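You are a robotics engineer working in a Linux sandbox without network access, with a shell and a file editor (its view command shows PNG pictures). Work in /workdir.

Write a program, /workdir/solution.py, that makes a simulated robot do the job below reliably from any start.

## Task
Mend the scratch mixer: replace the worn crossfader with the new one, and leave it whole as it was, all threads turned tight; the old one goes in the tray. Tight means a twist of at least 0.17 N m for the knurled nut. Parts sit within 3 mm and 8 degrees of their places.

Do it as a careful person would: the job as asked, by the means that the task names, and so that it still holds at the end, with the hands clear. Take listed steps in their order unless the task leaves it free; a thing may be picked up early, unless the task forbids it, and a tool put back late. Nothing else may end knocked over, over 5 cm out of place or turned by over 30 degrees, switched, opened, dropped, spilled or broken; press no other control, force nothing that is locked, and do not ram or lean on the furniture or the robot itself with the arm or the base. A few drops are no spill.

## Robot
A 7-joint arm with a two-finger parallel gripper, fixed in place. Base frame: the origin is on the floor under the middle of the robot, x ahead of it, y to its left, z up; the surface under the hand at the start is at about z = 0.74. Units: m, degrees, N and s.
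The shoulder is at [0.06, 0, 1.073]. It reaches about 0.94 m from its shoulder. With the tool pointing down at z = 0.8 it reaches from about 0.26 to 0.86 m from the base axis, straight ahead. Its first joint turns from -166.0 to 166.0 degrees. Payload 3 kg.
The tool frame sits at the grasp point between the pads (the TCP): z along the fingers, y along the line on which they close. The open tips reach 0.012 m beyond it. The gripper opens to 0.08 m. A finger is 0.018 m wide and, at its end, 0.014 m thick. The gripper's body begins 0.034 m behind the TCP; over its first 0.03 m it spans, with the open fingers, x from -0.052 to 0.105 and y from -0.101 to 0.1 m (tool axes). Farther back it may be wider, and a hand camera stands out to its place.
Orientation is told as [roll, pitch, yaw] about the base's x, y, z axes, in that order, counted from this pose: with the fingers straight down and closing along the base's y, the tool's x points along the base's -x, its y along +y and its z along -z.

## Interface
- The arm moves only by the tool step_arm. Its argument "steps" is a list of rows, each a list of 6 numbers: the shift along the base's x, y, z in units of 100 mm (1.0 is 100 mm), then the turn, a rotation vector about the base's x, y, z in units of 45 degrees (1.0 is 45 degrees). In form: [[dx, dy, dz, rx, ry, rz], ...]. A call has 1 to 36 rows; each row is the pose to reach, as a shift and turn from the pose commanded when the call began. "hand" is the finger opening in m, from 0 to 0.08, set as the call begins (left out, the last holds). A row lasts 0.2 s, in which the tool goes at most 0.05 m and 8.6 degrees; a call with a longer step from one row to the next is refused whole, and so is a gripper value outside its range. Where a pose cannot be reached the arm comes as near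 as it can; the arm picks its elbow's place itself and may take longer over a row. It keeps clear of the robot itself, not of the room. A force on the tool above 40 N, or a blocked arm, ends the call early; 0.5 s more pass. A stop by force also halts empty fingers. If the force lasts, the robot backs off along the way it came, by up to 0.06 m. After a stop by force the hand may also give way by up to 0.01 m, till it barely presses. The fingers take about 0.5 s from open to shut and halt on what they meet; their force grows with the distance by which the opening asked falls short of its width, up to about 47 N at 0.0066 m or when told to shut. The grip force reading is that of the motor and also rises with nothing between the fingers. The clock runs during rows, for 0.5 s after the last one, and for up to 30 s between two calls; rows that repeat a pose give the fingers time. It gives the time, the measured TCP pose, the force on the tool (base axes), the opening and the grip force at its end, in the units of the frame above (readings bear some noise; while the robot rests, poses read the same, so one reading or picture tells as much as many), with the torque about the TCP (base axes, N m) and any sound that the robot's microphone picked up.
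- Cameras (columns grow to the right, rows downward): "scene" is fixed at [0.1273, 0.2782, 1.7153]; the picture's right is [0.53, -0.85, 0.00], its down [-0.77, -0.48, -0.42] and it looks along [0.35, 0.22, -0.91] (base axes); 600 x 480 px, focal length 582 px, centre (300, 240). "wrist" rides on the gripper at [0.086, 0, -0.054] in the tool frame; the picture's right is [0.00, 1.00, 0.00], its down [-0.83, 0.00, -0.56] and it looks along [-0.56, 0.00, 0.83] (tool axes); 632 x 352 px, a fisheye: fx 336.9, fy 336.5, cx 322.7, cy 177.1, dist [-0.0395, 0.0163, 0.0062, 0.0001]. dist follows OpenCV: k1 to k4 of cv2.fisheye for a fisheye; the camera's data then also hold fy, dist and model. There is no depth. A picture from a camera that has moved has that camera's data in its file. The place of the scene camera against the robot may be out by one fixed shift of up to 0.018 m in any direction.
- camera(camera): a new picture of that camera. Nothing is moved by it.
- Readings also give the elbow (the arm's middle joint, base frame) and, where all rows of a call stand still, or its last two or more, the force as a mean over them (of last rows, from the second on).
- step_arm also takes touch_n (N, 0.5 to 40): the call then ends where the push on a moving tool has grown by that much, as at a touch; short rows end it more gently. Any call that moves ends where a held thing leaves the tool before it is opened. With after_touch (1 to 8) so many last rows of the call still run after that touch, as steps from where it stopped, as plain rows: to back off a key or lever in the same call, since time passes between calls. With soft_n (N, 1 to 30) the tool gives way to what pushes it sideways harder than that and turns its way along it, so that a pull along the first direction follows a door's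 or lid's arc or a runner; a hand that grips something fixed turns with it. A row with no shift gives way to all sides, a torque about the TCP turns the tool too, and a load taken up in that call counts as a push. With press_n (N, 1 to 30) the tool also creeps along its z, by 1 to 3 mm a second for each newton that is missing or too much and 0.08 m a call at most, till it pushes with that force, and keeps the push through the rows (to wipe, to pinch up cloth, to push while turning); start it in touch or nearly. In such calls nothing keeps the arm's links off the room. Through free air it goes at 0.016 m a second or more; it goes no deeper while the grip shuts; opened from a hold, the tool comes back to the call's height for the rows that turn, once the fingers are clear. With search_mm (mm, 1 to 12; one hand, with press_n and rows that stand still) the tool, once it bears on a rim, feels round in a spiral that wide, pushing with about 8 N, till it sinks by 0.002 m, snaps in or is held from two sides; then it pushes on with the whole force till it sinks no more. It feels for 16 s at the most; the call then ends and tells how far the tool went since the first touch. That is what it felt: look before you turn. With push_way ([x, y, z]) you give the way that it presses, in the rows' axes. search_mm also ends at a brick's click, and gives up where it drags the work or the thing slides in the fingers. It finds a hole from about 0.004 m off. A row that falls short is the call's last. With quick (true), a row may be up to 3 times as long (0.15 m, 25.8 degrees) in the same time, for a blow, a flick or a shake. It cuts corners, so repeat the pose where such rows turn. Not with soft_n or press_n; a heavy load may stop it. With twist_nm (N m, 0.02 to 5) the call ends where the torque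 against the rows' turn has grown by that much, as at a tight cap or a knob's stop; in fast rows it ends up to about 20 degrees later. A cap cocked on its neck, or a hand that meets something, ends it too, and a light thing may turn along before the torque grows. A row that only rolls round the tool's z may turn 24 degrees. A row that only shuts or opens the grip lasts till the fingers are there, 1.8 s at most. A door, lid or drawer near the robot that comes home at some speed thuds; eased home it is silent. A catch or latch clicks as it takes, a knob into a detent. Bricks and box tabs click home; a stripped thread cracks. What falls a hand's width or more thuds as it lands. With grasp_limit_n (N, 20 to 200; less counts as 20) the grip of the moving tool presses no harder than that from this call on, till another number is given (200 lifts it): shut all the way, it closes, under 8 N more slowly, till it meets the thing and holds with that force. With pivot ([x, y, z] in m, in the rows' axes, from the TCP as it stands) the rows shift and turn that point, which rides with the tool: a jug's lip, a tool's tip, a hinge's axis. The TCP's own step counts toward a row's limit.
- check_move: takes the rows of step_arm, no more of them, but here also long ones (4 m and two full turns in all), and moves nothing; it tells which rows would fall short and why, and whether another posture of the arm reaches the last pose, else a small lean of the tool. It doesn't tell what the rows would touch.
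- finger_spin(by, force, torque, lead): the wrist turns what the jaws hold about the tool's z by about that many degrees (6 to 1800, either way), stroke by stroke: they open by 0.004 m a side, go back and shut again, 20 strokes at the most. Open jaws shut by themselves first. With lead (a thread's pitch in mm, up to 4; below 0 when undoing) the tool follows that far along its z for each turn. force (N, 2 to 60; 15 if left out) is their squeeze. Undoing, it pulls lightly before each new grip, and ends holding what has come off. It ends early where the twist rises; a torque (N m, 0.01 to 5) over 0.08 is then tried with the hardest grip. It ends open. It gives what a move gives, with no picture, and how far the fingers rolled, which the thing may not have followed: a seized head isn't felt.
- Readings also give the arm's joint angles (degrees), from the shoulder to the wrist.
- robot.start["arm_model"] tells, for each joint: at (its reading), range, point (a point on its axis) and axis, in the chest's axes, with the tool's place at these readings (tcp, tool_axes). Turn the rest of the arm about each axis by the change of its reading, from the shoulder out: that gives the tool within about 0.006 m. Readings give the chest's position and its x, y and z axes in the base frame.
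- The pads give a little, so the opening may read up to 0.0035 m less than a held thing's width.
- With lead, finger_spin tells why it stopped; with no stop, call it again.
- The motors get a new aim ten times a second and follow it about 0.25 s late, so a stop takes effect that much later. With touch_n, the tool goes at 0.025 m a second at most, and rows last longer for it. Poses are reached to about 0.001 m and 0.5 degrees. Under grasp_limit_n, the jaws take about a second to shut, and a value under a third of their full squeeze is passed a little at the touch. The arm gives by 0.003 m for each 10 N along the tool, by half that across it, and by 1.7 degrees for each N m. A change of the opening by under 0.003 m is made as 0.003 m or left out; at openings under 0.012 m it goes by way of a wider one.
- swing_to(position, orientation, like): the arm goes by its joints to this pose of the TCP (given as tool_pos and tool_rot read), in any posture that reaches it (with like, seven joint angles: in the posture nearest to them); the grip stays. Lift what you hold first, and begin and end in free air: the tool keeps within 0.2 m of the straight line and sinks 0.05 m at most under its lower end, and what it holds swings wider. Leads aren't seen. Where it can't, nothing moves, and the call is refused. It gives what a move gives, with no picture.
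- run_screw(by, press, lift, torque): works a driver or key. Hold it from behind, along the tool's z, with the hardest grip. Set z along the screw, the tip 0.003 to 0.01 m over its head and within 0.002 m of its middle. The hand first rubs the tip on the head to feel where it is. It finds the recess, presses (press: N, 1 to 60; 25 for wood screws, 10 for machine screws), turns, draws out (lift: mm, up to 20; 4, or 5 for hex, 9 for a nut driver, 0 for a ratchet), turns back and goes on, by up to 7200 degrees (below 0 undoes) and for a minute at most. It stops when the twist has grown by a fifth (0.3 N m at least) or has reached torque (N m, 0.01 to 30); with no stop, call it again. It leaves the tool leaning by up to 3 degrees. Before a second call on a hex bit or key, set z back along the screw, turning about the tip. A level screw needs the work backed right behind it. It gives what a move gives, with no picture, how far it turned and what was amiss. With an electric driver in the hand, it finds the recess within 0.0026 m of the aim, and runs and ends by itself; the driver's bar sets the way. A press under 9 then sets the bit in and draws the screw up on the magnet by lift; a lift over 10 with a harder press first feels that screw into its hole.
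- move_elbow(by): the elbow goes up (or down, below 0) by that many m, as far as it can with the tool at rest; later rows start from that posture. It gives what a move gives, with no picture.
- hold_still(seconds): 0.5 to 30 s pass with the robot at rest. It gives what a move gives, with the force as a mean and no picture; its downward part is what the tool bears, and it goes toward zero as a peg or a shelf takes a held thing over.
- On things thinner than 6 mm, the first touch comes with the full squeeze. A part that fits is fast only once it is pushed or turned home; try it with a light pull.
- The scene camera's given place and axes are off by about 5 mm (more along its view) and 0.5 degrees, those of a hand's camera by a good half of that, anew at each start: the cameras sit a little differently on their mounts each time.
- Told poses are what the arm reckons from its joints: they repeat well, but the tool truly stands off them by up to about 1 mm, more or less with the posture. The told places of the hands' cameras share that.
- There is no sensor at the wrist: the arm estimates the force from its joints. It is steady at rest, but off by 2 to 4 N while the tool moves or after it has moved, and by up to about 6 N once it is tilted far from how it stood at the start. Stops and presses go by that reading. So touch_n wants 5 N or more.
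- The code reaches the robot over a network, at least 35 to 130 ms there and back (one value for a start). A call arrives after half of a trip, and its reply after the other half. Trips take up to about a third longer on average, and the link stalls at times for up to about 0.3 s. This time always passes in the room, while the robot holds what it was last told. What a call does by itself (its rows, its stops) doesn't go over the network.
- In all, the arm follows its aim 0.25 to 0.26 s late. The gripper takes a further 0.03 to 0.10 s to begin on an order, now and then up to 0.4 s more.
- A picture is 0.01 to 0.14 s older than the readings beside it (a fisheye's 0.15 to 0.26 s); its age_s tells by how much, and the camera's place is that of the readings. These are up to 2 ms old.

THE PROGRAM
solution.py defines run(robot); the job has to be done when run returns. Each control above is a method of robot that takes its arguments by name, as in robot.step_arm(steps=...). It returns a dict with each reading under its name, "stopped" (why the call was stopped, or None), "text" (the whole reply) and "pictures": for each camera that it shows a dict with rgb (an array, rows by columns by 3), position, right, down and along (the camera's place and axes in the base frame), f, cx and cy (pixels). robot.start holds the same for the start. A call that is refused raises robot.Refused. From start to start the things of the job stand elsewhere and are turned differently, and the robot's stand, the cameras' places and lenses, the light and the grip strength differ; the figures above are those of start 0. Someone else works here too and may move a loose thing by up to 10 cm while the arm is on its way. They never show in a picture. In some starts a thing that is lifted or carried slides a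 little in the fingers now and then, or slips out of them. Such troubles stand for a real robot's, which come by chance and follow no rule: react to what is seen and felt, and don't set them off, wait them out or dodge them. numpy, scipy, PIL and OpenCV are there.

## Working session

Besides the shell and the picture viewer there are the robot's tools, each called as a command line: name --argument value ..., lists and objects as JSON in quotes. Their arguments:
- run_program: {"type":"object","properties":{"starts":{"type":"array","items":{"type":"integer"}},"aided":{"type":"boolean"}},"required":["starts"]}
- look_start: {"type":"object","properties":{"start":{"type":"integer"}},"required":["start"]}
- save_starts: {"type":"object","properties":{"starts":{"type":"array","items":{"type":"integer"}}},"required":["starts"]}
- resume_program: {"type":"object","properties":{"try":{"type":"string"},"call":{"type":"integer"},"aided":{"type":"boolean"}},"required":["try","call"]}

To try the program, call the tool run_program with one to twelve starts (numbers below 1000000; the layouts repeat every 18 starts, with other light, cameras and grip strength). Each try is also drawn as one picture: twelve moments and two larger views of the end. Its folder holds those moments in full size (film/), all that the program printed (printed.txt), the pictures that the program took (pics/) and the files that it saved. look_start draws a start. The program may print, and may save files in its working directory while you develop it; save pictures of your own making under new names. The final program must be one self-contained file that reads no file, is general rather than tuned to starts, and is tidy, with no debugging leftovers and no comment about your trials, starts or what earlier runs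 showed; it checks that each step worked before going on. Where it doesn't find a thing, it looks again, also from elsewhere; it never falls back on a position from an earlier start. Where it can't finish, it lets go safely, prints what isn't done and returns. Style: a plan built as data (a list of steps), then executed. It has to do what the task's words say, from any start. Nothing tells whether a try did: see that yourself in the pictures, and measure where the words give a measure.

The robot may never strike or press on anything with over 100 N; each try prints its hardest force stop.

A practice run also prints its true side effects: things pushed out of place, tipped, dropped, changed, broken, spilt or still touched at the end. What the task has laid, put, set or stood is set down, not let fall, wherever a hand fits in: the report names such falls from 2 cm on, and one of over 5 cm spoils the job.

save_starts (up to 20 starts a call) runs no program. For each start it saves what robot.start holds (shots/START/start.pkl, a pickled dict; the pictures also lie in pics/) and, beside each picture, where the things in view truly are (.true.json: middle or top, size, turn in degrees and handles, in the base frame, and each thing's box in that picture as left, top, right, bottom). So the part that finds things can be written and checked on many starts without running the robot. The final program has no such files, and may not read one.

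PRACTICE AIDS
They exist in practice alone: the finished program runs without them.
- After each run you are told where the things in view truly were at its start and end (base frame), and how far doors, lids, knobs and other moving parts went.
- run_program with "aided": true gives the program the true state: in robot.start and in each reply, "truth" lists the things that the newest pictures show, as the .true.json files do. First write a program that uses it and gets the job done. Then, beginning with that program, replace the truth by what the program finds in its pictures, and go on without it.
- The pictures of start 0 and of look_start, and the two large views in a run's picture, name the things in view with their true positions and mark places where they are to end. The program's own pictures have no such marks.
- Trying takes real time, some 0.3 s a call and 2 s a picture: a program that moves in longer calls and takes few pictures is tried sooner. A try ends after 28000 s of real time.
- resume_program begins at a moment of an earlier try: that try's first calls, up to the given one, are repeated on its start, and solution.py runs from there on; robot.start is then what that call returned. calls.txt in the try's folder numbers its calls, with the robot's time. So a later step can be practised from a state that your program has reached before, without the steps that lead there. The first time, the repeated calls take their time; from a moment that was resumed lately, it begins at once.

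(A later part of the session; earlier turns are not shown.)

```bash
cd /workdir && sed -n 1200,1767p solution.py
```

```text
        grounds[self.bench.patch(apply(self.mixer, draw_mixer().corners))] = "black"
        if cover.seated:
            grounds[self.bench.patch(apply(self.seat_of(cover), cover.shape.corners))] = "red"
        return grounds[tuple(np.moveaxis(self.bench.cells(places), -1, 0))]

    def ground_under(self, part, pose):
        return str(self.grounds_at(part, apply(pose, part.shape.middle())))

    def in_search_of(self, part, view):
        return view.among(Shape.join(*self.things(without=part)))

    def is_of_mixer(self, part, view, place):
        """Tells whether a view toward a place meets the mixer first, or a lookalike on it."""
        sight = place - view.eye
        (met,), _ = draw_mixer().at(self.mixer).cast(view.eye, unit([sight]))
        on_top = view.on_level(view.project(place), TABLE_Z + MIXER_TOP + 0.008)
        return met < np.linalg.norm(sight) - 0.02 or (
            part.colour == "grey" and apart(on_top, apply(self.mixer, LOOKALIKES)).min() < 0.022)

    def could_be(self, part, pose, view):
        """Tells whether what a view shows at a pose is not known to be something else."""
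        taken = [other.pose for other in self.loose(part)
                 if other.colour == part.colour and not (other.is_nut() and part.needs_stand())]
        taken += [self.seat_of(other) for other in self.parts.values() if other.seated
                  and not (part.fit and other.fit.seat[0, 3] == part.fit.seat[0, 3])]
        middle = apply(pose, part.shape.middle())
        return (part.may_be_at(pose) and all(apart(middle, place_of(p)) > 0.012 for p in taken)
                and not self.is_of_mixer(part, view, middle))

    def sightings(self, part, view, near, reach):
        """The scores and poses with which a view may show the part, the likeliest first."""
        view, found = self.in_search_of(part, view), []
        for ground, level in GROUNDS.items():
            hunted = hunt(view, part.shape, part.rests, part.colour, TABLE_Z + level, near, reach,
                          lambda places: self.grounds_at(part, places) == ground)
            found += [(score, pose) for score, pose in hunted
                      if score > 0.4 * part.sure and self.could_be(part, pose, view)
                      and self.ground_under(part, pose) == ground]
        return sorted(found, key=score_of, reverse=True)

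    def shows(self, view, part, others=()):
        """Tells whether the part is about where it was, or as otherwise sighted; notes where."""
        found = list(others)
        if part.pose is not None:
            score, pose = recognise(self.in_search_of(part, view), part.shape, [part.pose], 0.015)
            found.append((score + EXPECTED, pose))
        found = [(score, pose) for score, pose in found
                 if score > part.sure and part.may_be_at(pose)]
        if not found:
            return False
        pose = max(found, key=score_of)[1]
        if part.pose is not None and abs(pose[2, 2]) > 0.9:
            back = bearing((inverse(pose) @ part.pose)[:3, 0])
            pose = pose @ turn(z=back if part.is_nut() else back - wrap(back, 180))
        part.pose = pose
        return True

    def lies_still(self, part):
        """Tells whether a part is in sight from here, and at one place in two pictures running."""
        for _ in range(2):
            before = place_of(part.pose)
            if not self.shows(self.look(), part):
                return False
            if apart(before, place_of(part.pose)) < 0.003:
                return True
        return False

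    def look_at(self, place, level, sides=(0, 45, -45, 90, -90, 135)):
        """A view of a place from the handiest pose at this level, else from where the hand is."""
        outward, back = heading(bearing(place)), 0.45 * (level - CRUISE_Z)
        tools = [tool_at([*(place - back * heading(yaw) + out * outward)[:2], level], yaw)
                 for out in (0, -0.06, 0.04, -0.12) for yaw in bearing(place) + np.array(sides)]
        costs = self.awkwardness(tools, 0.08) + 0.01 * np.arange(len(tools))
        index = self.first_in_reach(tools, costs, 3 * BUMP)
        return self.look(None if index is None else tools[index], wide_open=True)

    def confirm(self, part, pose):
        """Look closely for a part at a pose or right beside it; in doubt, from a second side."""
        place = apply(pose, part.shape.middle())
        for _ in range(2 if NEAREST < radius_of(place) < FARTHEST else 0):
            view = self.look_at(place, self.arm.cruise)
            found = self.sightings(part, view, place, 0.05)
            for _, guess in found[:2] + [(0, pose)] if part.fit else []:
                score, askew = propped(self.in_search_of(part, view), part.shape, guess)
                if self.could_be(part, askew, view):
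                    found.append((score + UNLIKELY, askew))
            if self.shows(view, part, found):
                return True
            if all(score < 0.8 * part.sure for score, _ in found):
                break
            self.arm.shunned.append(self.arm.aim)
        return False

    def searches(self, part):
        """Wider and wider views, each with the place and the reach of a search in it."""
        if part.pose is not None:
            near = place_of(part.pose)
            for sides in (0, 30, -30), (90, 120, -90):
                yield self.look_at(near, TABLE_Z + 0.2, sides), near, 0.2
        for azimuth in bearing(place_of(self.mixer)) + np.array([-10, 25, 55, -45, -75]):
            yield self.look(overview(azimuth), wide_open=True), 0.6 * heading(azimuth), 0.4

    def locate(self, part):
        """Find a loose part: where it was, then around there, then all over the bench."""
        if part.pose is not None:
            if part.fit and apart(place_of(part.pose), place_of(self.seat_of(part))) < 0.03:
                part.pose = self.seat_of(part)
                if self.on_seat(part):
                    return
            if self.confirm(part, part.pose):
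                return
        tried = []
        for search in self.searches(part):
            for _, pose in self.sightings(part, *search)[:2]:
                if all(apart(place_of(pose), place) > 0.02 for place in tried):
                    tried.append(place_of(pose))
                    if self.confirm(part, pose):
                        return
        part.misses.clear()
        raise Setback(f"the {part.name} is not to be found")

    def in_tray(self, part):
        """See whether the tray's floor shows a good patch of the part's colour."""
        tray = self.parts["tray"]
        view = self.look_at(place_of(tray.pose), CRUISE_Z)
        floor = np.broadcast_arrays(np.linspace(-58, 58, 30)[:, None], np.linspace(-43, 43, 22), 12)
        pixels = view.project(apply(tray.pose, np.stack(floor, -1) / 1000))
        return ((view.sample(view.match(part.colour), pixels) > 0.5).mean() > 0.06
                and (view.sample(view.match(tray.colour), pixels) > 0.5).mean() > 0.3)

    def over_seat(self, part):
        """Look at the mixer from above a part's seat, and note where it stands now."""
        tool = at_least(raised(self.seat_of(part) @ part.top_grip.frame, 0.04), CRUISE_Z)
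        view = self.look(tool, wide_open=True)
        self.track_mixer(view)
        return view

    def standoff(self, part, view):
        """How far a part stands above its seat; a lot if it is not seen there."""
        seat = self.seat_of(part)
        view = view.behind(self.assembly(part).at(self.mixer))
        tries = [edge_fit([view], part.shape, raised(seat, height), (5e-4, 5e-4, 0.004, 0, 0, 0))
                 for height in np.arange(0, part.fit.entry + 0.002, 0.004)]
        pose, support, _ = max(tries, key=support_of)
        return pose[2, 3] - seat[2, 3] if support > 0.5 else np.inf

    def on_seat(self, part):
        """See whether a part is on its seat, home or not."""
        height = self.standoff(part, self.over_seat(part))
        part.seated = height < 0.04
        if part.seated or part.pose is None:
            part.pose = raised(self.seat_of(part), height if 0.002 < height < 0.04 else 0)
        return part.seated

    def note_snag(self):
        """Fingers that are stopped twice at one place have found something that the map lacks."""
        place = place_of(self.arm.pose)
        self.arm.shunned.append(self.arm.pose)
        if self.snag is not None and apart(self.snag, place) < 0.01:
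            points = apply(self.arm.pose, underside(self.arm.gap))
            self.bench.block(points[points[:, 2] < TABLE_Z + 0.03])
        self.snag = place

    def awkwardness(self, tools, opening, without=None, more=np.zeros((0, 3))):
        """For each tool pose, a cost for crowding and strain; more points may ride along."""
        tools = np.asarray(tools)
        points = np.concatenate([hand_points(tools, opening), carried(tools, more)], axis=1)
        mixer, *things = self.things(without)
        return self.bench.crowding(points, mixer, things) + self.arm.strain(tools)

    def first_in_reach(self, tools, costs, limit=np.inf):
        """Which of the tool poses in reach costs least; None if none keeps to a given limit."""
        for index in np.argsort(costs)[:25]:
            if costs[index] < limit and self.arm.can_reach(tools[index]):
                return index
        if limit == np.inf:
            raise Setback("no pose is in reach")
        return None


# ------------------------------------------------------------------ handling

HOVER = 0.055
ON_NUT = shift(z=NUT_HEIGHT)


def grasp(shop, part, grip):
    """Come down on a part and shut the fingers on it."""
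    arm, tool = shop.arm, part.pose @ grip.frame
    arm.travel(raised(tool, 0.035 if part.seated else HOVER), hand=grip.opening)
    if arm.feel(tool) and arm.pose[2, 3] > tool[2, 3] + 0.005:
        shop.note_snag()
        raise Setback(f"the fingers met something on their way to the {part.name}")
    arm.fingers(0, grip.force)
    if abs(arm.gap - grip.width) > 0.003:
        raise Setback(f"the fingers missed the {part.name}")
    x, _, z = place_of(inverse(arm.pose) @ tool)
    part.grip, part.hold, part.jams = grip, shift(x, 0, z) @ inverse(grip.frame), 0


def let_go(shop):
    part = shop.arm.unload()
    shop.arm.fingers(part.grip.opening)


def draw_up(shop, part, height, force):
    """Lift a gripped part by a height; one that resists with this force is left where it is."""
    arm, start = shop.arm, shop.arm.aim
    arm.load, seated, part.seated = part, part.seated, False
    if arm.feel(raised(start, height), force):
        arm.follow([start])
        let_go(shop)
        part.seated = seated
        raise Setback(f"the {part.name} is held fast")


def take(shop, part, grips, limit):
    """Lift a loose part with the handiest of the grips; tells whether one was handy enough."""
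    arm = shop.arm
    level = abs(part.rest_like(part.pose).tilt[2, 2]) > 0.99
    spins = range(0, 360, 20 if part.is_nut() else 180) if level else [0]
    choices = [(spin, grip) for spin in spins for grip in grips]
    tools = [part.pose @ turn(z=spin) @ grip.frame for spin, grip in choices]
    costs = [shop.awkwardness([tool], grip.opening, part)[0] + grip.cost
             + 3 * (spin == 180 and not part.is_nut())
             for tool, (spin, grip) in zip(tools, choices)]
    index = shop.first_in_reach(tools, costs, limit)
    if index is None:
        arm.shunned += tools
        return False
    spin, grip = choices[index]
    part.pose = part.pose @ turn(z=spin)
    arm.travel(raised(tools[index], HOVER), hand=grip.opening)
    there = shop.lies_still(part)
    # A part that was found again where it had been missed may just be hidden from this side.
    found_again = part.misses_at(part.pose) > 0
    part.misses.append(place_of(part.pose))
    if not (there or found_again):
        raise Setback(f"the {part.name} is no longer where it was")
    grasp(shop, part, grip)
    if not (shop.see_hold(part, shop.look()) or found_again):
        raise Setback(f"the {part.name} is not rightly between the fingers")
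    draw_up(shop, part, 0.009, 15)
    part.misses.clear()
    arm.rise(HOVER - 0.009)
    return True


def apron(part, pose):
    """Points on the table under and closely around a part."""
    corners = part.shape.at(pose).corners
    middle = corners.mean(0)
    outward = unit((corners - middle) * [1, 1, 0])
    hull = cv2.convexHull(np.float32((corners + 0.015 * outward)[:, :2].copy()))[:, 0]
    grid = middle[:2] + 0.012 * (np.argwhere(np.ones((17, 17))) - 8)
    grid = grid[[cv2.pointPolygonTest(hull, tuple(point), False) >= 0 for point in grid]]
    return np.c_[grid, np.full(len(grid), TABLE_Z)]


def free_spot(shop, later=None):
    """The handiest pose for the load on the table; later is a grip that has to have room there."""
    part = shop.arm.load
    tilts = [(part.grip.down, range(0, 360, 15))]
    rests = np.array(resting_poses(part.shape, tilts, (0, 0), TABLE_Z))
    around = apply(part.hold @ inverse(rests[0]), apron(part, rests[0]))
    places, margins = shop.bench.places()
    radii, way = radius_of(places), apart(places, place_of(shop.mixer))
    costs = 0.7 * way + 25 * np.maximum(0.07 + np.abs(part.shape.corners).max() - margins, 0)
    usable = (radii > 0.4) & (radii < 0.76) & (way < 0.6) & (costs < 1.5)
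    poses = np.array([shift(*place) @ rests for place in places[usable]]).reshape(-1, 4, 4)
    tools = poses @ inverse(part.hold)
    costs = np.repeat(costs[usable], len(rests))
    costs += shop.awkwardness(tools, part.grip.opening, more=around)
    if later is not None:
        tools = poses @ later.frame
        costs += shop.awkwardness(tools, later.opening)
    return poses[shop.first_in_reach(tools, costs)]


def spot_on_nut(shop, nuts):
    """The best of the nuts as a stand for the fader in the hand, and the fader's pose on it."""
    part, choices, costs = shop.arm.load, [], []
    for nut in nuts:
        poses = np.array([shift(*place_of(nut.pose)) @ turn(z=yaw) @ ON_NUT
                          for yaw in range(0, 360, 10)])
        choices += [(nut, pose) for pose in poses]
        costs += list(shop.awkwardness(poses @ inverse(part.hold), part.grip.opening, nut)
                      + shop.arm.strain(poses @ part.top_grip.frame))
    return choices[shop.first_in_reach([pose @ inverse(part.hold) for _, pose in choices], costs)]


def spot_in_tray(shop):
    """The load's pose in the tray; for a far tray the hand leans outward."""
    part, tray = shop.arm.load, shop.parts["tray"]
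    sideways = heading(bearing(place_of(tray.pose)) + 90)
    choices = [(x, y, lean, yaw) for x in (-0.02, -0.01, 0, 0.01, 0.02) for y in (-0.015, 0, 0.015)
               for lean in (0, 6, 12, 18) for yaw in range(0, 360, 15)]
    tools = np.array([shift(*apply(tray.pose, (x, y, 0))) @ turn(*-lean * sideways)
                      @ tool_at((0, 0, 0), yaw) for x, y, lean, yaw in choices])
    tips = underside(part.grip.opening)
    points = carried(tools, np.vstack([part.shape.at(part.hold).corners, tips[tips[:, 2] > -0.01]]))
    tools[:, 2, 3] += TABLE_Z + TRAY_FLOOR - points[..., 2].min(1)
    extent = abs(apply(inverse(tray.pose), points)[..., :2]).max(1)
    costs = (shop.awkwardness(tools, part.grip.opening, tray) + np.abs(choices) @ [4, 6, 0.03, 0]
             + 200 * np.maximum(extent - [0.055, 0.040], 0).sum(1))
    return tools[shop.first_in_reach(tools, costs)] @ part.hold


def set_down(shop, pose, on_table=True):
    """Lower the load till it bears, let go and draw back."""
    arm, part = shop.arm, shop.arm.load
    view = shop.look(raised(pose @ inverse(part.hold), HOVER))
    ground = apron(part, pose)
    covered = (view.sample(view.match("table"), view.project(ground)[None]) < 0.15).mean()
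    if covered < 0.15 or not on_table:
        tool = pose @ inverse(part.hold)
        arm.travel(raised(tool, 0.025))
        arm.feel(raised(tool, -0.009))
    height = (arm.pose @ part.hold)[2, 3] - pose[2, 3]
    if height > 0.006 and on_table:
        shop.bench.block(ground)
    if not -0.004 < height <= 0.006:
        raise Setback(f"the {part.name} does not come to rest where it is meant to")
    let_go(shop)
    part.pose = raised(part.pose, -height)
    arm.rise(HOVER)


def park(shop):
    """Put the load by, with room for what comes next, and see how it stands there.

    The new fader would topple on its pins, so a nut serves as its stand.
    """
    part, fader = shop.arm.load, shop.parts["new fader"]
    if part.needs_stand() and part.grip.down is UPRIGHT and shop.stands():
        nut, _ = spot_on_nut(shop, shop.stands())
        shop.locate(nut)
        if not nut.upright():
            raise Setback(f"the {nut.name} is no use as a stand")
        set_down(shop, spot_on_nut(shop, [nut])[1], on_table=False)
    else:
        later = part.rest_like(part.grip.down).tipping or part.top_grip
        if part.is_nut() and later is part.top_grip and not (fader.seated or fader.upright()):
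            later = fader.rests[-1].tipping
            later = later._replace(frame=ON_NUT @ turn(z=-90) @ later.frame)
        set_down(shop, free_spot(shop, later))
    if not shop.shows(shop.look(), part):
        shop.locate(part)


# ------------------------------------------------------------------ work on the mixer

STROKE = 125  # a stroke of the wrist goes this far to either side of its middle
STROKES = 10  # enough for the length of a stud's thread
PITCH, THREAD = 0.0008, 0.005  # of the studs, and how far a nut travels on them
NUT_FREE, NUT_LIGHT, NUT_FIRM = 0.033, 0.022, 0.016  # openings of the fingers
TIGHT = 0.3  # N m; well over what the task asks, as the arm's sense of twist is rough


def twirl(shop, nut, way, squeeze, strokes):
    """Turn the nut between the fingers stroke by stroke: way 1 undoes it, way -1 does it up."""
    arm, lowest = shop.arm, (shop.seat_of(nut) @ nut.top_grip.frame)[2, 3]
    for _ in range(strokes):
        arm.roll(-way * STROKE, NUT_FREE)
        level = np.clip(arm.aim[2, 3] + way * PITCH * STROKE / 180, lowest, lowest + THREAD)
        arm.roll(way * STROKE, squeeze, level - arm.aim[2, 3])
    arm.roll(0, NUT_FREE)


def unseat(shop, part):
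    """Take a part off the mixer."""
    arm = shop.arm
    if not shop.on_seat(part):
        raise Setback(f"the {part.name} is not on its seat")
    grasp(shop, part, part.top_grip)
    if part.is_nut():
        twirl(shop, part, 1, NUT_FIRM, STROKES)
        arm.fingers(0, part.grip.force)
    draw_up(shop, part, part.fit.entry + 0.008, part.fit.push + 5)
    arm.rise(0.02)


def insert(shop, part):
    """Bring the load down on its seat, feel it in and push it home."""
    arm = shop.arm
    shop.over_seat(part)
    if not part.held_well():
        raise Setback(f"the {part.name} has slid in the fingers")
    tool = shop.seat_of(part) @ inverse(part.hold)
    thread = THREAD if part.is_nut() else 0.0

    def height():
        return arm.pose[2, 3] - tool[2, 3] - thread

    arm.travel(raised(tool, part.fit.entry + 0.008))
    arm.feel(raised(tool, -0.005))
    if height() > 0.002:
        arm.press(part.fit.push, search_mm=3)
    if height() > 0.003 and "heard: snap" not in arm.text:
        part.jams += 1
        raise Setback(f"the {part.name} does not go onto its seat")
    if not part.is_nut():
        arm.press(part.fit.push)


def run_down(shop, nut):
    """Spin the nut in the fingers down its thread with a light grip."""
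    shop.arm.roll(-STROKE, NUT_LIGHT)
    shop.arm.unload()
    nut.seated = True
    twirl(shop, nut, -1, NUT_LIGHT, STROKES - 1)


def tighten(shop, nut):
    """Turn a nut that is down with a firm grip, then feel that it takes the twist."""
    arm = shop.arm
    nut.pose = shop.seat_of(nut)
    grasp(shop, nut, nut.top_grip)
    for strokes in 3, 1, 1, 1, 1, 1:
        twirl(shop, nut, -1, NUT_FIRM, strokes)
        if arm.takes_twist(TIGHT):
            arm.fingers(nut.top_grip.opening)
            return
    raise Setback(f"the {nut.name} does not get tight")


def check_seat(shop, part):
    shop.arm.rise(0.03)
    if shop.standoff(part, shop.over_seat(part)) > 0.002:
        view = shop.look(shop.mixer @ tool_at((0, 0, 0.13), 100))
        shop.track_mixer(view)
        if shop.standoff(part, view) > 0.002:
            raise Setback(f"the {part.name} is not home")


# ------------------------------------------------------------------ the steps of the job

def survey(shop):
    wide = shop.map_bench(shop.calibrate([shop.find_mixer()]))[:2]

    def sighted(part):
        return [sighting for view in wide
                for sighting in shop.sightings(part, view, place_of(shop.mixer), 0.45)]

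    holder = shop.parts["holder"]
    if shop.shows(wide[0], holder, sighted(holder)):
        shop.bench.forget(holder.placed())
    for part in shop.parts["tray"], shop.parts["new fader"]:
        part.pose = max(sighted(part), key=score_of, default=(0, None))[1]
        shop.locate(part)
        shop.bench.forget(part.placed())


def pick_up(shop, part, leeway=1.0):
    """Get a part into the hand from wherever it is.

    One that lies is taken so as to tip it, unless that is more awkward than the leeway.
    """
    if shop.arm.load is part:
        return
    if not part.seated:
        shop.locate(part)
    shop.allow_headroom()
    if part.seated:
        unseat(shop, part)
        return
    rest = part.rest_like(part.pose)
    if rest.tipping and take(shop, part, [rest.tipping], leeway):
        return
    if not take(shop, part, [form for grip in rest.grips for form in variants(grip)], 8 * BUMP):
        part.misses.append(place_of(part.pose))
        raise Setback(f"the hand has no room at the {part.name}")


def set_aside(shop, part):
    for leeway in 1.0, 2.5, BUMP, 2 * BUMP:
        if part.needs_stand() and shop.arm.load is not part and not shop.stands():
            set_aside(shop, shop.parts["right nut"])
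        pick_up(shop, part, leeway)
        park(shop)
        if part.upright():
            return
    raise Setback(f"the {part.name} does not stay upright")


def scrap(shop, part):
    if not (part.seated or shop.arm.load) and shop.in_tray(part):
        return
    pick_up(shop, part, leeway=0)
    shop.locate(shop.parts["tray"])
    set_down(shop, spot_in_tray(shop), on_table=False)
    if not shop.in_tray(part):
        raise Setback(f"the {part.name} is not in the tray")


def fit(shop, part):
    pick_up(shop, part)
    if not part.held_well():
        set_aside(shop, part)
        pick_up(shop, part)
    insert(shop, part)
    if part.is_nut():
        run_down(shop, part)
        check_seat(shop, part)
        tighten(shop, part)
    else:
        let_go(shop)
        part.seated = True
    check_seat(shop, part)


def stand_clear(shop):
    shop.arm.travel(overview(bearing(place_of(shop.mixer))))


PLAN = [
    ("find the mixer, the tray and the new fader", survey),
    ("pull off the cap", set_aside, "cap"),
    ("undo the right nut", set_aside, "right nut"),
    ("stand the new fader up", set_aside, "new fader"),
    ("undo the left nut", set_aside, "left nut"),
    ("lift off the cover", set_aside, "cover"),
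    ("put the worn fader in the tray", scrap, "worn fader"),
    ("plug in the new fader", fit, "new fader"),
    ("put the cover back", fit, "cover"),
    ("do the left nut up tight", fit, "left nut"),
    ("do the right nut up tight", fit, "right nut"),
    ("push the cap on", fit, "cap"),
    ("take the hand away", stand_clear),
]
ATTEMPTS = 14


def withdraw(arm):
    """Get up from the work; fingers that carry nothing let go first."""
    if not arm.load and arm.gap < 0.077:
        arm.fingers(min(arm.gap + 0.016, 0.08))
    arm.rise(max(arm.cruise - arm.aim[2, 3], 0.005))


def attempt(shop, title, action, *names):
    """Carry out one step, beginning afresh after a setback; tells whether it is done."""
    for count in range(ATTEMPTS):
        try:
            if count:
                withdraw(shop.arm)
            action(shop, *[shop.parts[name] for name in names])
            return True
        except (Setback, shop.arm.robot.Refused) as trouble:
            print(f"{title}: {trouble}")
    return False


def give_up(shop):
    withdraw(shop.arm)
    if shop.arm.load:
        set_down(shop, free_spot(shop))
        withdraw(shop.arm)


def run(robot):
    shop = Workshop(robot)
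    for index, step in enumerate(PLAN):
        if not attempt(shop, *step):
            attempt(shop, "let go", give_up)
            print("Not done:", "; ".join(title for title, *_ in PLAN[index:]))
            return
    print("Done: the new fader is in, the mixer is whole and the worn fader is in the tray.")
```

run_program --starts '[1024,1025,1026,1027,1028,1029,1030,1031,1032,1033,1034,1035]'

```text
start 1024: the program ran to its end; ended at 758 s after 394 calls; force stops 0; side effects: none; picture: runs/065_start1024/film.png
truly, at the start (base frame, m): scratch mixer middle [0.531, 0.298, 0.781], turned -89.0 degrees; fader cover middle [0.455, 0.298, 0.804], turned -89.0 degrees; fader cap middle [0.455, 0.298, 0.824], turned -89.0 degrees; new crossfader middle [0.49, 0.023, 0.751], turned 180.0 degrees; knurled nut middle [0.455, 0.348, 0.82], turned -89.0 degrees; knurled nut middle [0.456, 0.247, 0.82], turned -89.0 degrees; worn crossfader middle [0.455, 0.298, 0.805], turned -89.0 degrees; scrap tray top [0.48, 0.522, 0.744], turned -90.0 degrees
truly, at the end (base frame, m): scratch mixer middle [0.529, 0.299, 0.781], turned -91.0 degrees; fader cover middle [0.453, 0.301, 0.804], turned -90.0 degrees; fader cap middle [0.453, 0.3, 0.823], turned -91.0 degrees; new crossfader middle [0.453, 0.3, 0.805], turned -91.0 degrees; knurled nut middle [0.453, 0.351, 0.82], turned -139.0 degrees; knurled nut middle [0.452, 0.249, 0.82], turned -138.0 degrees; worn crossfader middle [0.496, 0.498, 0.755], turned -135.0 degrees; scrap tray top [0.48, 0.522, 0.744], turned -90.0 degrees; scratch mixer channel two fader middle [0.558, 0.259, 0.801], slid to 0.036 (shut 0.0, open 0.045); scratch mixer channel one fader middle [0.559, 0.339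, 0.801], slid to 0.036 (shut 0.0, open 0.045); scratch mixer channel two gain knob middle [0.61, 0.235, 0.803], turned to 0.0 degrees (shut -140.0, open 140.0); scratch mixer channel one gain knob middle [0.611, 0.363, 0.803], turned to 0.0 degrees (shut -140.0, open 140.0); spare part holder middle [0.585, 0.11, 0.747], turned -90.0 degrees
truly, parts that move: scratch mixer channel one fader slides from 0 (shut) to 45 (open) mm: 36 at the start, 36 to 36 on the way, 36 at the end; scratch mixer channel two fader slides from 0 (shut) to 45 (open) mm: 36 at the start, 36 to 36 on the way, 36 at the end; scratch mixer channel one gain knob turns from -140 (shut) to 140 (open) degrees: 0 at the start, 0 to 0 on the way, 0 at the end; scratch mixer channel two gain knob turns from -140 (shut) to 140 (open) degrees: 0 at the start, 0 to 0 on the way, 0 at the end
Done: the new fader is in, the mixer is whole and the worn fader is in the tray.

start 1025: the program ran to its end; ended at 695 s after 374 calls; force stops 0; side effects: none; picture: runs/065_start1025/film.png
truly, at the start (base frame, m): scratch mixer middle [0.491, 0.415, 0.781], turned -101.0 degrees; fader cover middle [0.416, 0.429, 0.804], turned -101.0 degrees; fader cap middle [0.416, 0.429, 0.824], turned -101.0 degrees; new crossfader middle [0.602, 0.229, 0.751], turned 63.0 degrees; knurled nut middle [0.426, 0.479, 0.82], turned -101.0 degrees; knurled nut middle [0.407, 0.379, 0.82], turned -101.0 degrees; worn crossfader middle [0.416, 0.429, 0.805], turned -101.0 degrees; scrap tray top [0.483, 0.625, 0.744], turned -102.0 degrees; scratch mixer channel two fader middle [0.513, 0.371, 0.801], slid to 0.036 (shut 0.0, open 0.045); scratch mixer channel one fader middle [0.527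, 0.449, 0.801], slid to 0.036 (shut 0.0, open 0.045)
truly, at the end (base frame, m): scratch mixer middle [0.489, 0.412, 0.781], turned -100.0 degrees; fader cover middle [0.415, 0.425, 0.804], turned -100.0 degrees; fader cap middle [0.414, 0.425, 0.823], turned -100.0 degrees; new crossfader middle [0.415, 0.425, 0.805], turned -100.0 degrees; knurled nut middle [0.423, 0.475, 0.82], turned 179.0 degrees; knurled nut middle [0.406, 0.374, 0.82], turned -147.0 degrees; worn crossfader middle [0.479, 0.607, 0.764], turned -59.0 degrees; scrap tray top [0.483, 0.625, 0.744], turned -102.0 degrees; scratch mixer channel two fader middle [0.512, 0.367, 0.801], slid to 0.036 (shut 0.0, open 0.045); scratch mixer channel two gain knob middle [0.56, 0.335, 0.803], turned to 0.0 degrees (shut -140.0, open 140.0); scratch mixer channel one fader middle [0.525, 0.446, 0.801], slid to 0.036 (shut 0.0, open 0.045); spare part holder middle [0.535, 0.21, 0.747], turned -90.0 degrees
truly, parts that move: scratch mixer channel two fader slides from 0 (shut) to 45 (open) mm: 36 at the start, 36 to 36 on the way, 36 at the end; scratch mixer channel one fader slides from 0 (shut) to 45 (open) mm: 36 at the start, 36 to 36 on the way, 36 at the end; scratch mixer channel two gain knob turns from -140 (shut) to 140 (open) degrees: 0 at the start, 0 to 0 on the way, 0 at the end; scratch mixer channel one gain knob turns from -140 (shut) to 140 (open) degrees: 0 at the start, 0 to 0 on the way, 0 at the end
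Done: the new fader is in, the mixer is whole and the worn fader is in the tray.

start 1026: the program ran to its end; ended at 891 s after 526 calls; force stops 0; side effects: none; picture: runs/065_start1026/film.png
truly, at the start (base frame, m): scratch mixer middle [0.443, 0.406, 0.781], turned -101.0 degrees; fader cover middle [0.369, 0.42, 0.804], turned -101.0 degrees; fader cap middle [0.369, 0.42, 0.824], turned -101.0 degrees; new crossfader middle [0.658, 0.228, 0.751], turned 13.0 degrees; knurled nut middle [0.378, 0.47, 0.82], turned -101.0 degrees; knurled nut middle [0.359, 0.37, 0.82], turned -101.0 degrees; worn crossfader middle [0.369, 0.42, 0.805], turned -101.0 degrees; scrap tray top [0.471, 0.618, 0.744], turned -100.0 degrees; scratch mixer channel one fader middle [0.48, 0.44, 0.801], slid to 0.036 (shut 0.0, open 0.045); scratch mixer channel two fader middle [0.465, 0.361, 0.801], slid to 0.036 (shut 0.0, open 0.045); scratch mixer channel one gain knob middle [0.536, 0.454, 0.803], turned to 0.0 degrees (shut -140.0, open 140.0); scratch mixer channel two gain knob middle [0.512, 0.328, 0.803], turned to 0.0 degrees (shut -140.0, open 140.0); tray middle [0.471, 0.618, 0.752], turned -100.0 degrees; spare part holder middle [0.485, 0.21, 0.747], turned -90.0 degrees
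truly, at the end (base frame, m): scratch mixer middle [0.443, 0.406, 0.781], turned -100.0 degrees; fader cover middle [0.368, 0.419, 0.804], turned -101.0 degrees; fader cap middle [0.394, 0.231, 0.749], turned -15.0 degrees; new crossfader middle [0.594, 0.17, 0.765], turned 171.0 degrees; knurled nut middle [0.501, 0.507, 0.752], turned -98.0 degrees; knurled nut middle [0.594, 0.171, 0.748], turned -136.0 degrees; worn crossfader middle [0.368, 0.419, 0.805], turned -100.0 degrees; scrap tray top [0.471, 0.618, 0.744], turned -100.0 degrees; felt ring middle [0.435, -0.09, 0.749], turned -90.0 degrees; speaker driver middle [0.435, -0.01, 0.748], turned -90.0 degrees; ear cup middle [0.555, -0.141, 0.753], turned -90.0 degrees; grille cap middle [0.53, -0.01, 0.75], turned -90.0 degrees; ear pad middle [0.625, -0.015, 0.749], turned -90.0 degrees; foam grip middle [0.42, -0.33, 0.76], turned -177.0 degrees; handle stem middle [0.476, -0.328, 0.757], turned -25.0 degrees; handle parts holder middle [0.42, -0.33, 0.748], turned -90.0 degrees
truly, parts that move: scratch mixer channel one fader slides from 0 (shut) to 45 (open) mm: 36 at the start, 36 to 36 on the way, 36 at the end; scratch mixer channel two fader slides from 0 (shut) to 45 (open) mm: 36 at the start, 36 to 36 on the way, 36 at the end; scratch mixer channel one gain knob turns from -140 (shut) to 140 (open) degrees: 0 at the start, 0 to 0 on the way, -0 at the end; scratch mixer channel two gain knob turns from -140 (shut) to 140 (open) degrees: 0 at the start, 0 to 0 on the way, -0 at the end
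stand the new fader up: the new fader is no longer where it was
undo the left nut: the left nut slipped out of the fingers
undo the left nut: the fingers missed the left nut
undo the left nut: the fingers missed the left nut
undo the left nut: the fingers missed the left nut
undo the left nut: the left nut is not to be found
undo the left nut: the fingers missed the left nut
undo the left nut: the fingers missed the left nut
undo the left nut: the left nut is not to be found
undo the left nut: the fingers missed the left nut
undo the left nut: the fingers missed the left nut
undo the left nut: the fingers missed the left nut
undo the left nut: the fingers missed the left nut
undo the left nut: the fingers missed the left nut
undo the left nut: the left nut is not to be found
Not done: undo the left nut; lift off the cover; put the worn fader in the tray; plug in the new fader; put the cover back; do the left nut up tight; do the right nut up tight; push the cap on; take the hand away

start 1027: the program ran to its end; ended at 764 s after 406 calls; force stops 0; side effects: none; picture: runs/065_start1027/film.png
truly, at the start (base frame, m): scratch mixer middle [0.652, 0.472, 0.781], turned -85.0 degrees; fader cover middle [0.576, 0.466, 0.804], turned -85.0 degrees; fader cap middle [0.576, 0.466, 0.824], turned -85.0 degrees; new crossfader middle [0.725, 0.285, 0.751], turned -24.0 degrees; knurled nut middle [0.572, 0.517, 0.82], turned -85.0 degrees; knurled nut middle [0.581, 0.415, 0.82], turned -85.0 degrees; worn crossfader middle [0.576, 0.466, 0.805], turned -85.0 degrees; scrap tray top [0.52, 0.67, 0.744], turned -83.0 degrees; speaker driver middle [0.535, 0.04, 0.748], turned -90.0 degrees; felt ring middle [0.535, -0.04, 0.749], turned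 -90.0 degrees; grille cap middle [0.63, 0.04, 0.75], turned -90.0 degrees; ear cup middle [0.655, -0.091, 0.753], turned -90.0 degrees; ear pad middle [0.725, 0.035, 0.749], turned -90.0 degrees; foam grip middle [0.52, -0.28, 0.76], turned -177.0 degrees; end cap middle [0.464, -0.28, 0.76], turned -90.0 degrees; spare part holder middle [0.585, 0.26, 0.747], turned -90.0 degrees
truly, at the end (base frame, m): scratch mixer middle [0.653, 0.472, 0.781], turned -85.0 degrees; fader cover middle [0.578, 0.465, 0.804], turned -85.0 degrees; fader cap middle [0.577, 0.465, 0.824], turned -85.0 degrees; new crossfader middle [0.577, 0.465, 0.805], turned -85.0 degrees; knurled nut middle [0.573, 0.516, 0.82], turned -148.0 degrees; knurled nut middle [0.582, 0.414, 0.82], turned -106.0 degrees; worn crossfader middle [0.522, 0.66, 0.764], turned -119.0 degrees; scrap tray top [0.52, 0.671, 0.744], turned -83.0 degrees; spare part holder middle [0.585, 0.26, 0.747], turned -90.0 degrees
truly, parts that move: scratch mixer channel one fader slides from 0 (shut) to 45 (open) mm: 36 at the start, 36 to 36 on the way, 36 at the end; scratch mixer channel two fader slides from 0 (shut) to 45 (open) mm: 36 at the start, 36 to 36 on the way, 36 at the end; scratch mixer channel one gain knob turns from -140 (shut) to 140 (open) degrees: 0 at the start, 0 to 0 on the way, -0 at the end; scratch mixer channel two gain knob turns from -140 (shut) to 140 (open) degrees: 0 at the start, 0 to 0 on the way, -0 at the end
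stand the new fader up: the new fader is no longer where it was
stand the new fader up: the new fader slipped out of the fingers
Done: the new fader is in, the mixer is whole and the worn fader is in the tray.

start 1028: the program ran to its end; ended at 880 s after 501 calls; force stops 0; side effects: none; picture: runs/065_start1028/film.png
truly, at the start (base frame, m): scratch mixer middle [0.687, 0.442, 0.781], turned -96.0 degrees; fader cover middle [0.612, 0.451, 0.804], turned -96.0 degrees; fader cap middle [0.612, 0.451, 0.824], turned -96.0 degrees; new crossfader middle [0.465, 0.373, 0.751], turned 172.0 degrees; knurled nut middle [0.617, 0.501, 0.82], turned -96.0 degrees; knurled nut middle [0.606, 0.4, 0.82], turned -96.0 degrees; worn crossfader middle [0.612, 0.451, 0.805], turned -96.0 degrees; scrap tray top [0.578, 0.636, 0.744], turned -96.0 degrees
truly, at the end (base frame, m): scratch mixer middle [0.683, 0.443, 0.781], turned -97.0 degrees; fader cover middle [0.607, 0.453, 0.804], turned -97.0 degrees; fader cap middle [0.607, 0.452, 0.823], turned -97.0 degrees; new crossfader middle [0.607, 0.452, 0.805], turned -97.0 degrees; knurled nut middle [0.614, 0.503, 0.82], turned 86.0 degrees; knurled nut middle [0.601, 0.401, 0.82], turned -125.0 degrees; worn crossfader middle [0.577, 0.627, 0.764], turned -135.0 degrees; scrap tray top [0.578, 0.636, 0.744], turned -96.0 degrees; spare part holder middle [0.585, 0.26, 0.747], turned -90.0 degrees; speaker driver middle [0.535, 0.04, 0.748], turned -90.0 degrees
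truly, parts that move: scratch mixer channel two fader slides from 0 (shut) to 45 (open) mm: 36 at the start, 36 to 36 on the way, 36 at the end; scratch mixer channel one fader slides from 0 (shut) to 45 (open) mm: 36 at the start, 36 to 36 on the way, 36 at the end; scratch mixer channel two gain knob turns from -140 (shut) to 140 (open) degrees: 0 at the start, 0 to 0 on the way, -0 at the end; scratch mixer channel one gain knob turns from -140 (shut) to 140 (open) degrees: 0 at the start, 0 to 0 on the way, -0 at the end
stand the new fader up: the new fader slipped out of the fingers
put the cover back: the cover is no longer where it was
put the cover back: the cover is no longer where it was
put the cover back: the cover slipped out of the fingers
do the left nut up tight: the left nut slipped out of the fingers
Done: the new fader is in, the mixer is whole and the worn fader is in the tray.

start 1029: the program ran to its end; ended at 725 s after 372 calls; force stops 0; side effects: none; picture: runs/065_start1029/film.png
truly, at the start (base frame, m): scratch mixer middle [0.68, 0.472, 0.781], turned -88.0 degrees; fader cover middle [0.604, 0.47, 0.804], turned -88.0 degrees; fader cap middle [0.604, 0.47, 0.824], turned -88.0 degrees; new crossfader middle [0.472, 0.348, 0.751], turned -81.0 degrees; knurled nut middle [0.602, 0.52, 0.82], turned -88.0 degrees; knurled nut middle [0.605, 0.419, 0.82], turned -88.0 degrees; worn crossfader middle [0.604, 0.47, 0.805], turned -88.0 degrees; scrap tray top [0.542, 0.658, 0.744], turned -88.0 degrees
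truly, at the end (base frame, m): scratch mixer middle [0.679, 0.468, 0.781], turned -87.0 degrees; fader cover middle [0.603, 0.464, 0.804], turned -86.0 degrees; fader cap middle [0.603, 0.464, 0.823], turned -87.0 degrees; new crossfader middle [0.603, 0.464, 0.805], turned -87.0 degrees; knurled nut middle [0.6, 0.515, 0.82], turned -152.0 degrees; knurled nut middle [0.606, 0.413, 0.82], turned -104.0 degrees; worn crossfader middle [0.559, 0.633, 0.755], turned -137.0 degrees; scrap tray top [0.543, 0.658, 0.744], turned -88.0 degrees; spare part holder middle [0.585, 0.26, 0.747], turned -90.0 degrees; speaker driver middle [0.535, 0.04, 0.748], turned -90.0 degrees
truly, parts that move: scratch mixer channel two fader slides from 0 (shut) to 45 (open) mm: 36 at the start, 36 to 36 on the way, 36 at the end; scratch mixer channel one fader slides from 0 (shut) to 45 (open) mm: 36 at the start, 36 to 36 on the way, 36 at the end; scratch mixer channel two gain knob turns from -140 (shut) to 140 (open) degrees: 0 at the start, 0 to 0 on the way, 0 at the end; scratch mixer channel one gain knob turns from -140 (shut) to 140 (open) degrees: 0 at the start, 0 to 0 on the way, 0 at the end
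Done: the new fader is in, the mixer is whole and the worn fader is in the tray.

start 1030: the program ran to its end; ended at 802 s after 482 calls; force stops 0; side effects: fader nut0 on the floor; picture: runs/065_start1030/film.png
truly, at the start (base frame, m): scratch mixer middle [0.534, 0.285, 0.781], turned -87.0 degrees; fader cover middle [0.458, 0.281, 0.804], turned -87.0 degrees; fader cap middle [0.458, 0.281, 0.824], turned -87.0 degrees; new crossfader middle [0.489, 0.091, 0.751], turned 64.0 degrees; knurled nut middle [0.455, 0.332, 0.82], turned -87.0 degrees; knurled nut middle [0.461, 0.23, 0.82], turned -87.0 degrees; worn crossfader middle [0.458, 0.281, 0.805], turned -87.0 degrees; scrap tray top [0.641, 0.503, 0.744], turned -62.0 degrees
truly, at the end (base frame, m): scratch mixer middle [0.534, 0.285, 0.781], turned -87.0 degrees; fader cover middle [0.458, 0.281, 0.804], turned -87.0 degrees; fader cap middle [0.47, -0.002, 0.749], turned -30.0 degrees; new crossfader middle [0.67, 0.079, 0.765], turned -180.0 degrees; worn crossfader middle [0.458, 0.281, 0.805], turned -87.0 degrees; scrap tray top [0.641, 0.503, 0.744], turned -62.0 degrees; felt ring middle [0.535, -0.19, 0.749], turned -90.0 degrees; speaker driver middle [0.535, -0.11, 0.748], turned -90.0 degrees; grille cap middle [0.63, -0.11, 0.75], turned -90.0 degrees; ear cup middle [0.655, -0.241, 0.753], turned -90.0 degrees; ear pad middle [0.725, -0.115, 0.749], turned -90.0 degrees; foam grip middle [0.52, -0.43, 0.76], turned -177.0 degrees; end cap middle [0.464, -0.43, 0.76], turned -90.0 degrees; handle parts holder middle [0.52, -0.43, 0.748], turned -90.0 degrees; handle stem middle [0.576, -0.428, 0.757], turned -25.0 degrees; spare part holder middle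 [0.585, 0.11, 0.747], turned -90.0 degrees
truly, parts that move: scratch mixer channel one fader slides from 0 (shut) to 45 (open) mm: 36 at the start, 36 to 36 on the way, 36 at the end; scratch mixer channel two fader slides from 0 (shut) to 45 (open) mm: 36 at the start, 36 to 36 on the way, 36 at the end; scratch mixer channel one gain knob turns from -140 (shut) to 140 (open) degrees: 0 at the start, 0 to 0 on the way, 0 at the end; scratch mixer channel two gain knob turns from -140 (shut) to 140 (open) degrees: 0 at the start, 0 to 0 on the way, 0 at the end
undo the left nut: the left nut slipped out of the fingers
undo the left nut: the fingers missed the left nut
undo the left nut: the fingers missed the left nut
undo the left nut: the left nut is not to be found
undo the left nut: the fingers missed the left nut
undo the left nut: the fingers missed the left nut
undo the left nut: the left nut is not to be found
undo the left nut: the fingers missed the left nut
undo the left nut: the fingers missed the left nut
undo the left nut: the left nut is not to be found
undo the left nut: the fingers missed the left nut
undo the left nut: the fingers missed the left nut
undo the left nut: the left nut is no longer where it was
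undo the left nut: the fingers missed the left nut
Not done: undo the left nut; lift off the cover; put the worn fader in the tray; plug in the new fader; put the cover back; do the left nut up tight; do the right nut up tight; push the cap on; take the hand away

start 1031: the program ran to its end; ended at 746 s after 418 calls; force stops 0; side effects: none; picture: runs/065_start1031/film.png
truly, at the start (base frame, m): scratch mixer middle [0.583, 0.288, 0.781], turned -89.0 degrees; fader cover middle [0.507, 0.286, 0.804], turned -89.0 degrees; fader cap middle [0.507, 0.286, 0.824], turned -89.0 degrees; new crossfader middle [0.486, 0.094, 0.751], turned 109.0 degrees; knurled nut middle [0.506, 0.337, 0.82], turned -89.0 degrees; knurled nut middle [0.508, 0.235, 0.82], turned -89.0 degrees; worn crossfader middle [0.507, 0.286, 0.805], turned -89.0 degrees; scrap tray top [0.59, 0.522, 0.744], turned -90.0 degrees; scratch mixer channel two fader middle [0.613, 0.249, 0.801], slid to 0.036 (shut 0.0, open 0.045); spare part holder middle [0.585, 0.11, 0.747], turned -90.0 degrees; scratch mixer channel two gain knob middle [0.666, 0.226, 0.803], turned to 0.0 degrees (shut -140.0, open 140.0); scratch mixer channel one fader middle [0.611, 0.329, 0.801], slid to 0.036 (shut 0.0, open 0.045); scratch mixer channel one gain knob middle [0.663, 0.354, 0.803], turned to 0.0 degrees (shut -140.0, open 140.0); speaker driver middle [0.535, -0.11, 0.748], turned -90.0 degrees; grille cap middle [0.63, -0.11, 0.75], turned -90.0 degrees
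truly, at the end (base frame, m): scratch mixer middle [0.583, 0.289, 0.781], turned -89.0 degrees; fader cover middle [0.507, 0.288, 0.804], turned -89.0 degrees; fader cap middle [0.507, 0.287, 0.823], turned -89.0 degrees; new crossfader middle [0.507, 0.287, 0.805], turned -89.0 degrees; knurled nut middle [0.506, 0.338, 0.82], turned -144.0 degrees; knurled nut middle [0.508, 0.236, 0.82], turned -108.0 degrees; worn crossfader middle [0.591, 0.515, 0.759], turned -92.0 degrees; scrap tray top [0.591, 0.523, 0.744], turned -90.0 degrees; scratch mixer channel two fader middle [0.613, 0.249, 0.801], slid to 0.036 (shut 0.0, open 0.045); scratch mixer channel one fader middle [0.611, 0.329, 0.801], slid to 0.036 (shut 0.0, open 0.045); spare part holder middle [0.585, 0.11, 0.747], turned -90.0 degrees; scratch mixer channel two gain knob middle [0.666, 0.226, 0.803], turned to -0.0 degrees (shut -140.0, open 140.0)
truly, parts that move: scratch mixer channel two fader slides from 0 (shut) to 45 (open) mm: 36 at the start, 36 to 36 on the way, 36 at the end; scratch mixer channel two gain knob turns from -140 (shut) to 140 (open) degrees: 0 at the start, 0 to 0 on the way, -0 at the end; scratch mixer channel one fader slides from 0 (shut) to 45 (open) mm: 36 at the start, 36 to 36 on the way, 36 at the end; scratch mixer channel one gain knob turns from -140 (shut) to 140 (open) degrees: 0 at the start, 0 to 0 on the way, -0 at the end
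put the worn fader in the tray: the worn fader slipped out of the fingers
Done: the new fader is in, the mixer is whole and the worn fader is in the tray.

start 1032: the program ran to its end; ended at 714 s after 375 calls; force stops 0; side effects: none; picture: runs/065_start1032/film.png
truly, at the start (base frame, m): scratch mixer middle [0.514, 0.431, 0.781], turned -87.0 degrees; fader cover middle [0.438, 0.427, 0.804], turned -87.0 degrees; fader cap middle [0.438, 0.427, 0.824], turned -87.0 degrees; new crossfader middle [0.623, 0.198, 0.751], turned 41.0 degrees; knurled nut middle [0.435, 0.478, 0.82], turned -87.0 degrees; knurled nut middle [0.44, 0.376, 0.82], turned -87.0 degrees; worn crossfader middle [0.438, 0.427, 0.805], turned -87.0 degrees; scrap tray top [0.535, 0.631, 0.744], turned -82.0 degrees
truly, at the end (base frame, m): scratch mixer middle [0.514, 0.43, 0.781], turned -86.0 degrees; fader cover middle [0.438, 0.425, 0.804], turned -86.0 degrees; fader cap middle [0.438, 0.425, 0.823], turned -86.0 degrees; new crossfader middle [0.438, 0.425, 0.805], turned -86.0 degrees; knurled nut middle [0.435, 0.476, 0.82], turned -169.0 degrees; knurled nut middle [0.442, 0.374, 0.82], turned -116.0 degrees; worn crossfader middle [0.536, 0.62, 0.764], turned -119.0 degrees; scrap tray top [0.535, 0.631, 0.744], turned -82.0 degrees; scratch mixer channel two fader middle [0.546, 0.392, 0.801], slid to 0.036 (shut 0.0, open 0.045); spare part holder middle [0.535, 0.26, 0.747], turned -90.0 degrees; scratch mixer channel one fader middle [0.541, 0.472, 0.801], slid to 0.036 (shut 0.0, open 0.045); scratch mixer channel two gain knob middle [0.6, 0.371, 0.803], turned to -0.0 degrees (shut -140.0, open 140.0)
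truly, parts that move: scratch mixer channel two fader slides from 0 (shut) to 45 (open) mm: 36 at the start, 36 to 36 on the way, 36 at the end; scratch mixer channel one fader slides from 0 (shut) to 45 (open) mm: 36 at the start, 36 to 36 on the way, 36 at the end; scratch mixer channel two gain knob turns from -140 (shut) to 140 (open) degrees: 0 at the start, 0 to 0 on the way, -0 at the end; scratch mixer channel one gain knob turns from -140 (shut) to 140 (open) degrees: 0 at the start, 0 to 0 on the way, -0 at the end
Done: the new fader is in, the mixer is whole and the worn fader is in the tray.

start 1033: the program ran to its end; ended at 709 s after 374 calls; force stops 0; side effects: none; picture: runs/065_start1033/film.png
truly, at the start (base frame, m): scratch mixer middle [0.657, 0.383, 0.781], turned -85.0 degrees; fader cover middle [0.581, 0.376, 0.804], turned -85.0 degrees; fader cap middle [0.581, 0.376, 0.824], turned -85.0 degrees; new crossfader middle [0.674, 0.088, 0.751], turned -74.0 degrees; knurled nut middle [0.576, 0.427, 0.82], turned -85.0 degrees; knurled nut middle [0.586, 0.325, 0.82], turned -85.0 degrees; worn crossfader middle [0.581, 0.376, 0.805], turned -85.0 degrees; scrap tray top [0.628, 0.59, 0.744], turned -83.0 degrees; spare part holder middle [0.585, 0.21, 0.747], turned -90.0 degrees; scratch mixer channel two fader middle [0.69, 0.346, 0.801], slid to 0.036 (shut 0.0, open 0.045); scratch mixer channel one fader middle [0.682, 0.426, 0.801], slid to 0.036 (shut 0.0, open 0.045); speaker driver middle [0.535, -0.01, 0.748], turned -90.0 degrees; scratch mixer channel two gain knob middle [0.745, 0.327, 0.803], turned to 0.0 degrees (shut -140.0, open 140.0); grille cap middle [0.63, -0.01, 0.75], turned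 -90.0 degrees; scratch mixer channel one gain knob middle [0.732, 0.455, 0.803], turned to 0.0 degrees (shut -140.0, open 140.0); felt ring middle [0.535, -0.09, 0.749], turned -90.0 degrees
truly, at the end (base frame, m): scratch mixer middle [0.652, 0.385, 0.781], turned -86.0 degrees; fader cover middle [0.576, 0.38, 0.804], turned -86.0 degrees; fader cap middle [0.577, 0.38, 0.824], turned -87.0 degrees; new crossfader middle [0.577, 0.38, 0.805], turned -86.0 degrees; knurled nut middle [0.573, 0.431, 0.82], turned -137.0 degrees; knurled nut middle [0.58, 0.329, 0.82], turned -100.0 degrees; worn crossfader middle [0.618, 0.58, 0.755], turned -45.0 degrees; scrap tray top [0.629, 0.59, 0.744], turned -83.0 degrees; spare part holder middle [0.585, 0.21, 0.747], turned -90.0 degrees
truly, parts that move: scratch mixer channel two fader slides from 0 (shut) to 45 (open) mm: 36 at the start, 36 to 36 on the way, 36 at the end; scratch mixer channel one fader slides from 0 (shut) to 45 (open) mm: 36 at the start, 36 to 36 on the way, 36 at the end; scratch mixer channel two gain knob turns from -140 (shut) to 140 (open) degrees: 0 at the start, 0 to 0 on the way, -0 at the end; scratch mixer channel one gain knob turns from -140 (shut) to 140 (open) degrees: 0 at the start, 0 to 0 on the way, -0 at the end
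Done: the new fader is in, the mixer is whole and the worn fader is in the tray.

start 1034: the program ran to its end; ended at 714 s after 381 calls; force stops 0; side effects: none; picture: runs/065_start1034/film.png
truly, at the start (base frame, m): scratch mixer middle [0.672, 0.458, 0.781], turned -95.0 degrees; fader cover middle [0.596, 0.464, 0.804], turned -95.0 degrees; fader cap middle [0.596, 0.464, 0.824], turned -95.0 degrees; new crossfader middle [0.578, 0.275, 0.751], turned 170.0 degrees; knurled nut middle [0.6, 0.515, 0.82], turned -95.0 degrees; knurled nut middle [0.592, 0.413, 0.82], turned -95.0 degrees; worn crossfader middle [0.596, 0.464, 0.805], turned -95.0 degrees; scrap tray top [0.555, 0.661, 0.744], turned -90.0 degrees; speaker driver middle [0.635, 0.04, 0.748], turned -90.0 degrees; felt ring middle [0.635, -0.04, 0.749], turned -90.0 degrees; spare part holder middle [0.685, 0.26, 0.747], turned -90.0 degrees
truly, at the end (base frame, m): scratch mixer middle [0.668, 0.458, 0.781], turned -95.0 degrees; fader cover middle [0.593, 0.465, 0.804], turned -94.0 degrees; fader cap middle [0.593, 0.465, 0.824], turned -94.0 degrees; new crossfader middle [0.593, 0.465, 0.805], turned -95.0 degrees; knurled nut middle [0.597, 0.515, 0.82], turned -171.0 degrees; knurled nut middle [0.588, 0.414, 0.82], turned 122.0 degrees; worn crossfader middle [0.55, 0.637, 0.759], turned -45.0 degrees; scrap tray top [0.555, 0.662, 0.744], turned -90.0 degrees
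truly, parts that move: scratch mixer channel two fader slides from 0 (shut) to 45 (open) mm: 36 at the start, 36 to 36 on the way, 36 at the end; scratch mixer channel one fader slides from 0 (shut) to 45 (open) mm: 36 at the start, 36 to 36 on the way, 36 at the end; scratch mixer channel two gain knob turns from -140 (shut) to 140 (open) degrees: 0 at the start, 0 to 0 on the way, -0 at the end; scratch mixer channel one gain knob turns from -140 (shut) to 140 (open) degrees: 0 at the start, 0 to 0 on the way, -0 at the end
Done: the new fader is in, the mixer is whole and the worn fader is in the tray.

start 1035: the program ran to its end; ended at 740 s after 385 calls; force stops 0; side effects: none; picture: runs/065_start1035/film.png
truly, at the start (base frame, m): scratch mixer middle [0.623, 0.301, 0.781], turned -110.0 degrees; fader cover middle [0.551, 0.327, 0.804], turned -110.0 degrees; fader cap middle [0.551, 0.327, 0.824], turned -110.0 degrees; new crossfader middle [0.737, 0.008, 0.751], turned -70.0 degrees; knurled nut middle [0.569, 0.375, 0.82], turned -110.0 degrees; knurled nut middle [0.534, 0.279, 0.82], turned -110.0 degrees; worn crossfader middle [0.551, 0.327, 0.805], turned -110.0 degrees; scrap tray top [0.663, 0.53, 0.744], turned -97.0 degrees
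truly, at the end (base frame, m): scratch mixer middle [0.619, 0.301, 0.781], turned -110.0 degrees; fader cover middle [0.548, 0.328, 0.804], turned -110.0 degrees; fader cap middle [0.548, 0.328, 0.823], turned -111.0 degrees; new crossfader middle [0.548, 0.328, 0.805], turned -110.0 degrees; knurled nut middle [0.566, 0.375, 0.82], turned 114.0 degrees; knurled nut middle [0.53, 0.28, 0.82], turned -144.0 degrees; worn crossfader middle [0.663, 0.512, 0.764], turned -134.0 degrees; scrap tray top [0.663, 0.53, 0.744], turned -97.0 degrees; scratch mixer channel two fader middle [0.633, 0.253, 0.801], slid to 0.036 (shut 0.0, open 0.045); scratch mixer channel two gain knob middle [0.674, 0.213, 0.803], turned to -0.0 degrees (shut -140.0, open 140.0)
truly, parts that move: scratch mixer channel two fader slides from 0 (shut) to 45 (open) mm: 36 at the start, 36 to 36 on the way, 36 at the end; scratch mixer channel one fader slides from 0 (shut) to 45 (open) mm: 36 at the start, 36 to 36 on the way, 36 at the end; scratch mixer channel two gain knob turns from -140 (shut) to 140 (open) degrees: 0 at the start, 0 to 0 on the way, -0 at the end; scratch mixer channel one gain knob turns from -140 (shut) to 140 (open) degrees: 0 at the start, 0 to 0 on the way, -0 at the end
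put the cover back: the cover is no longer where it was
Done: the new fader is in, the mixer is whole and the worn fader is in the tray.
```

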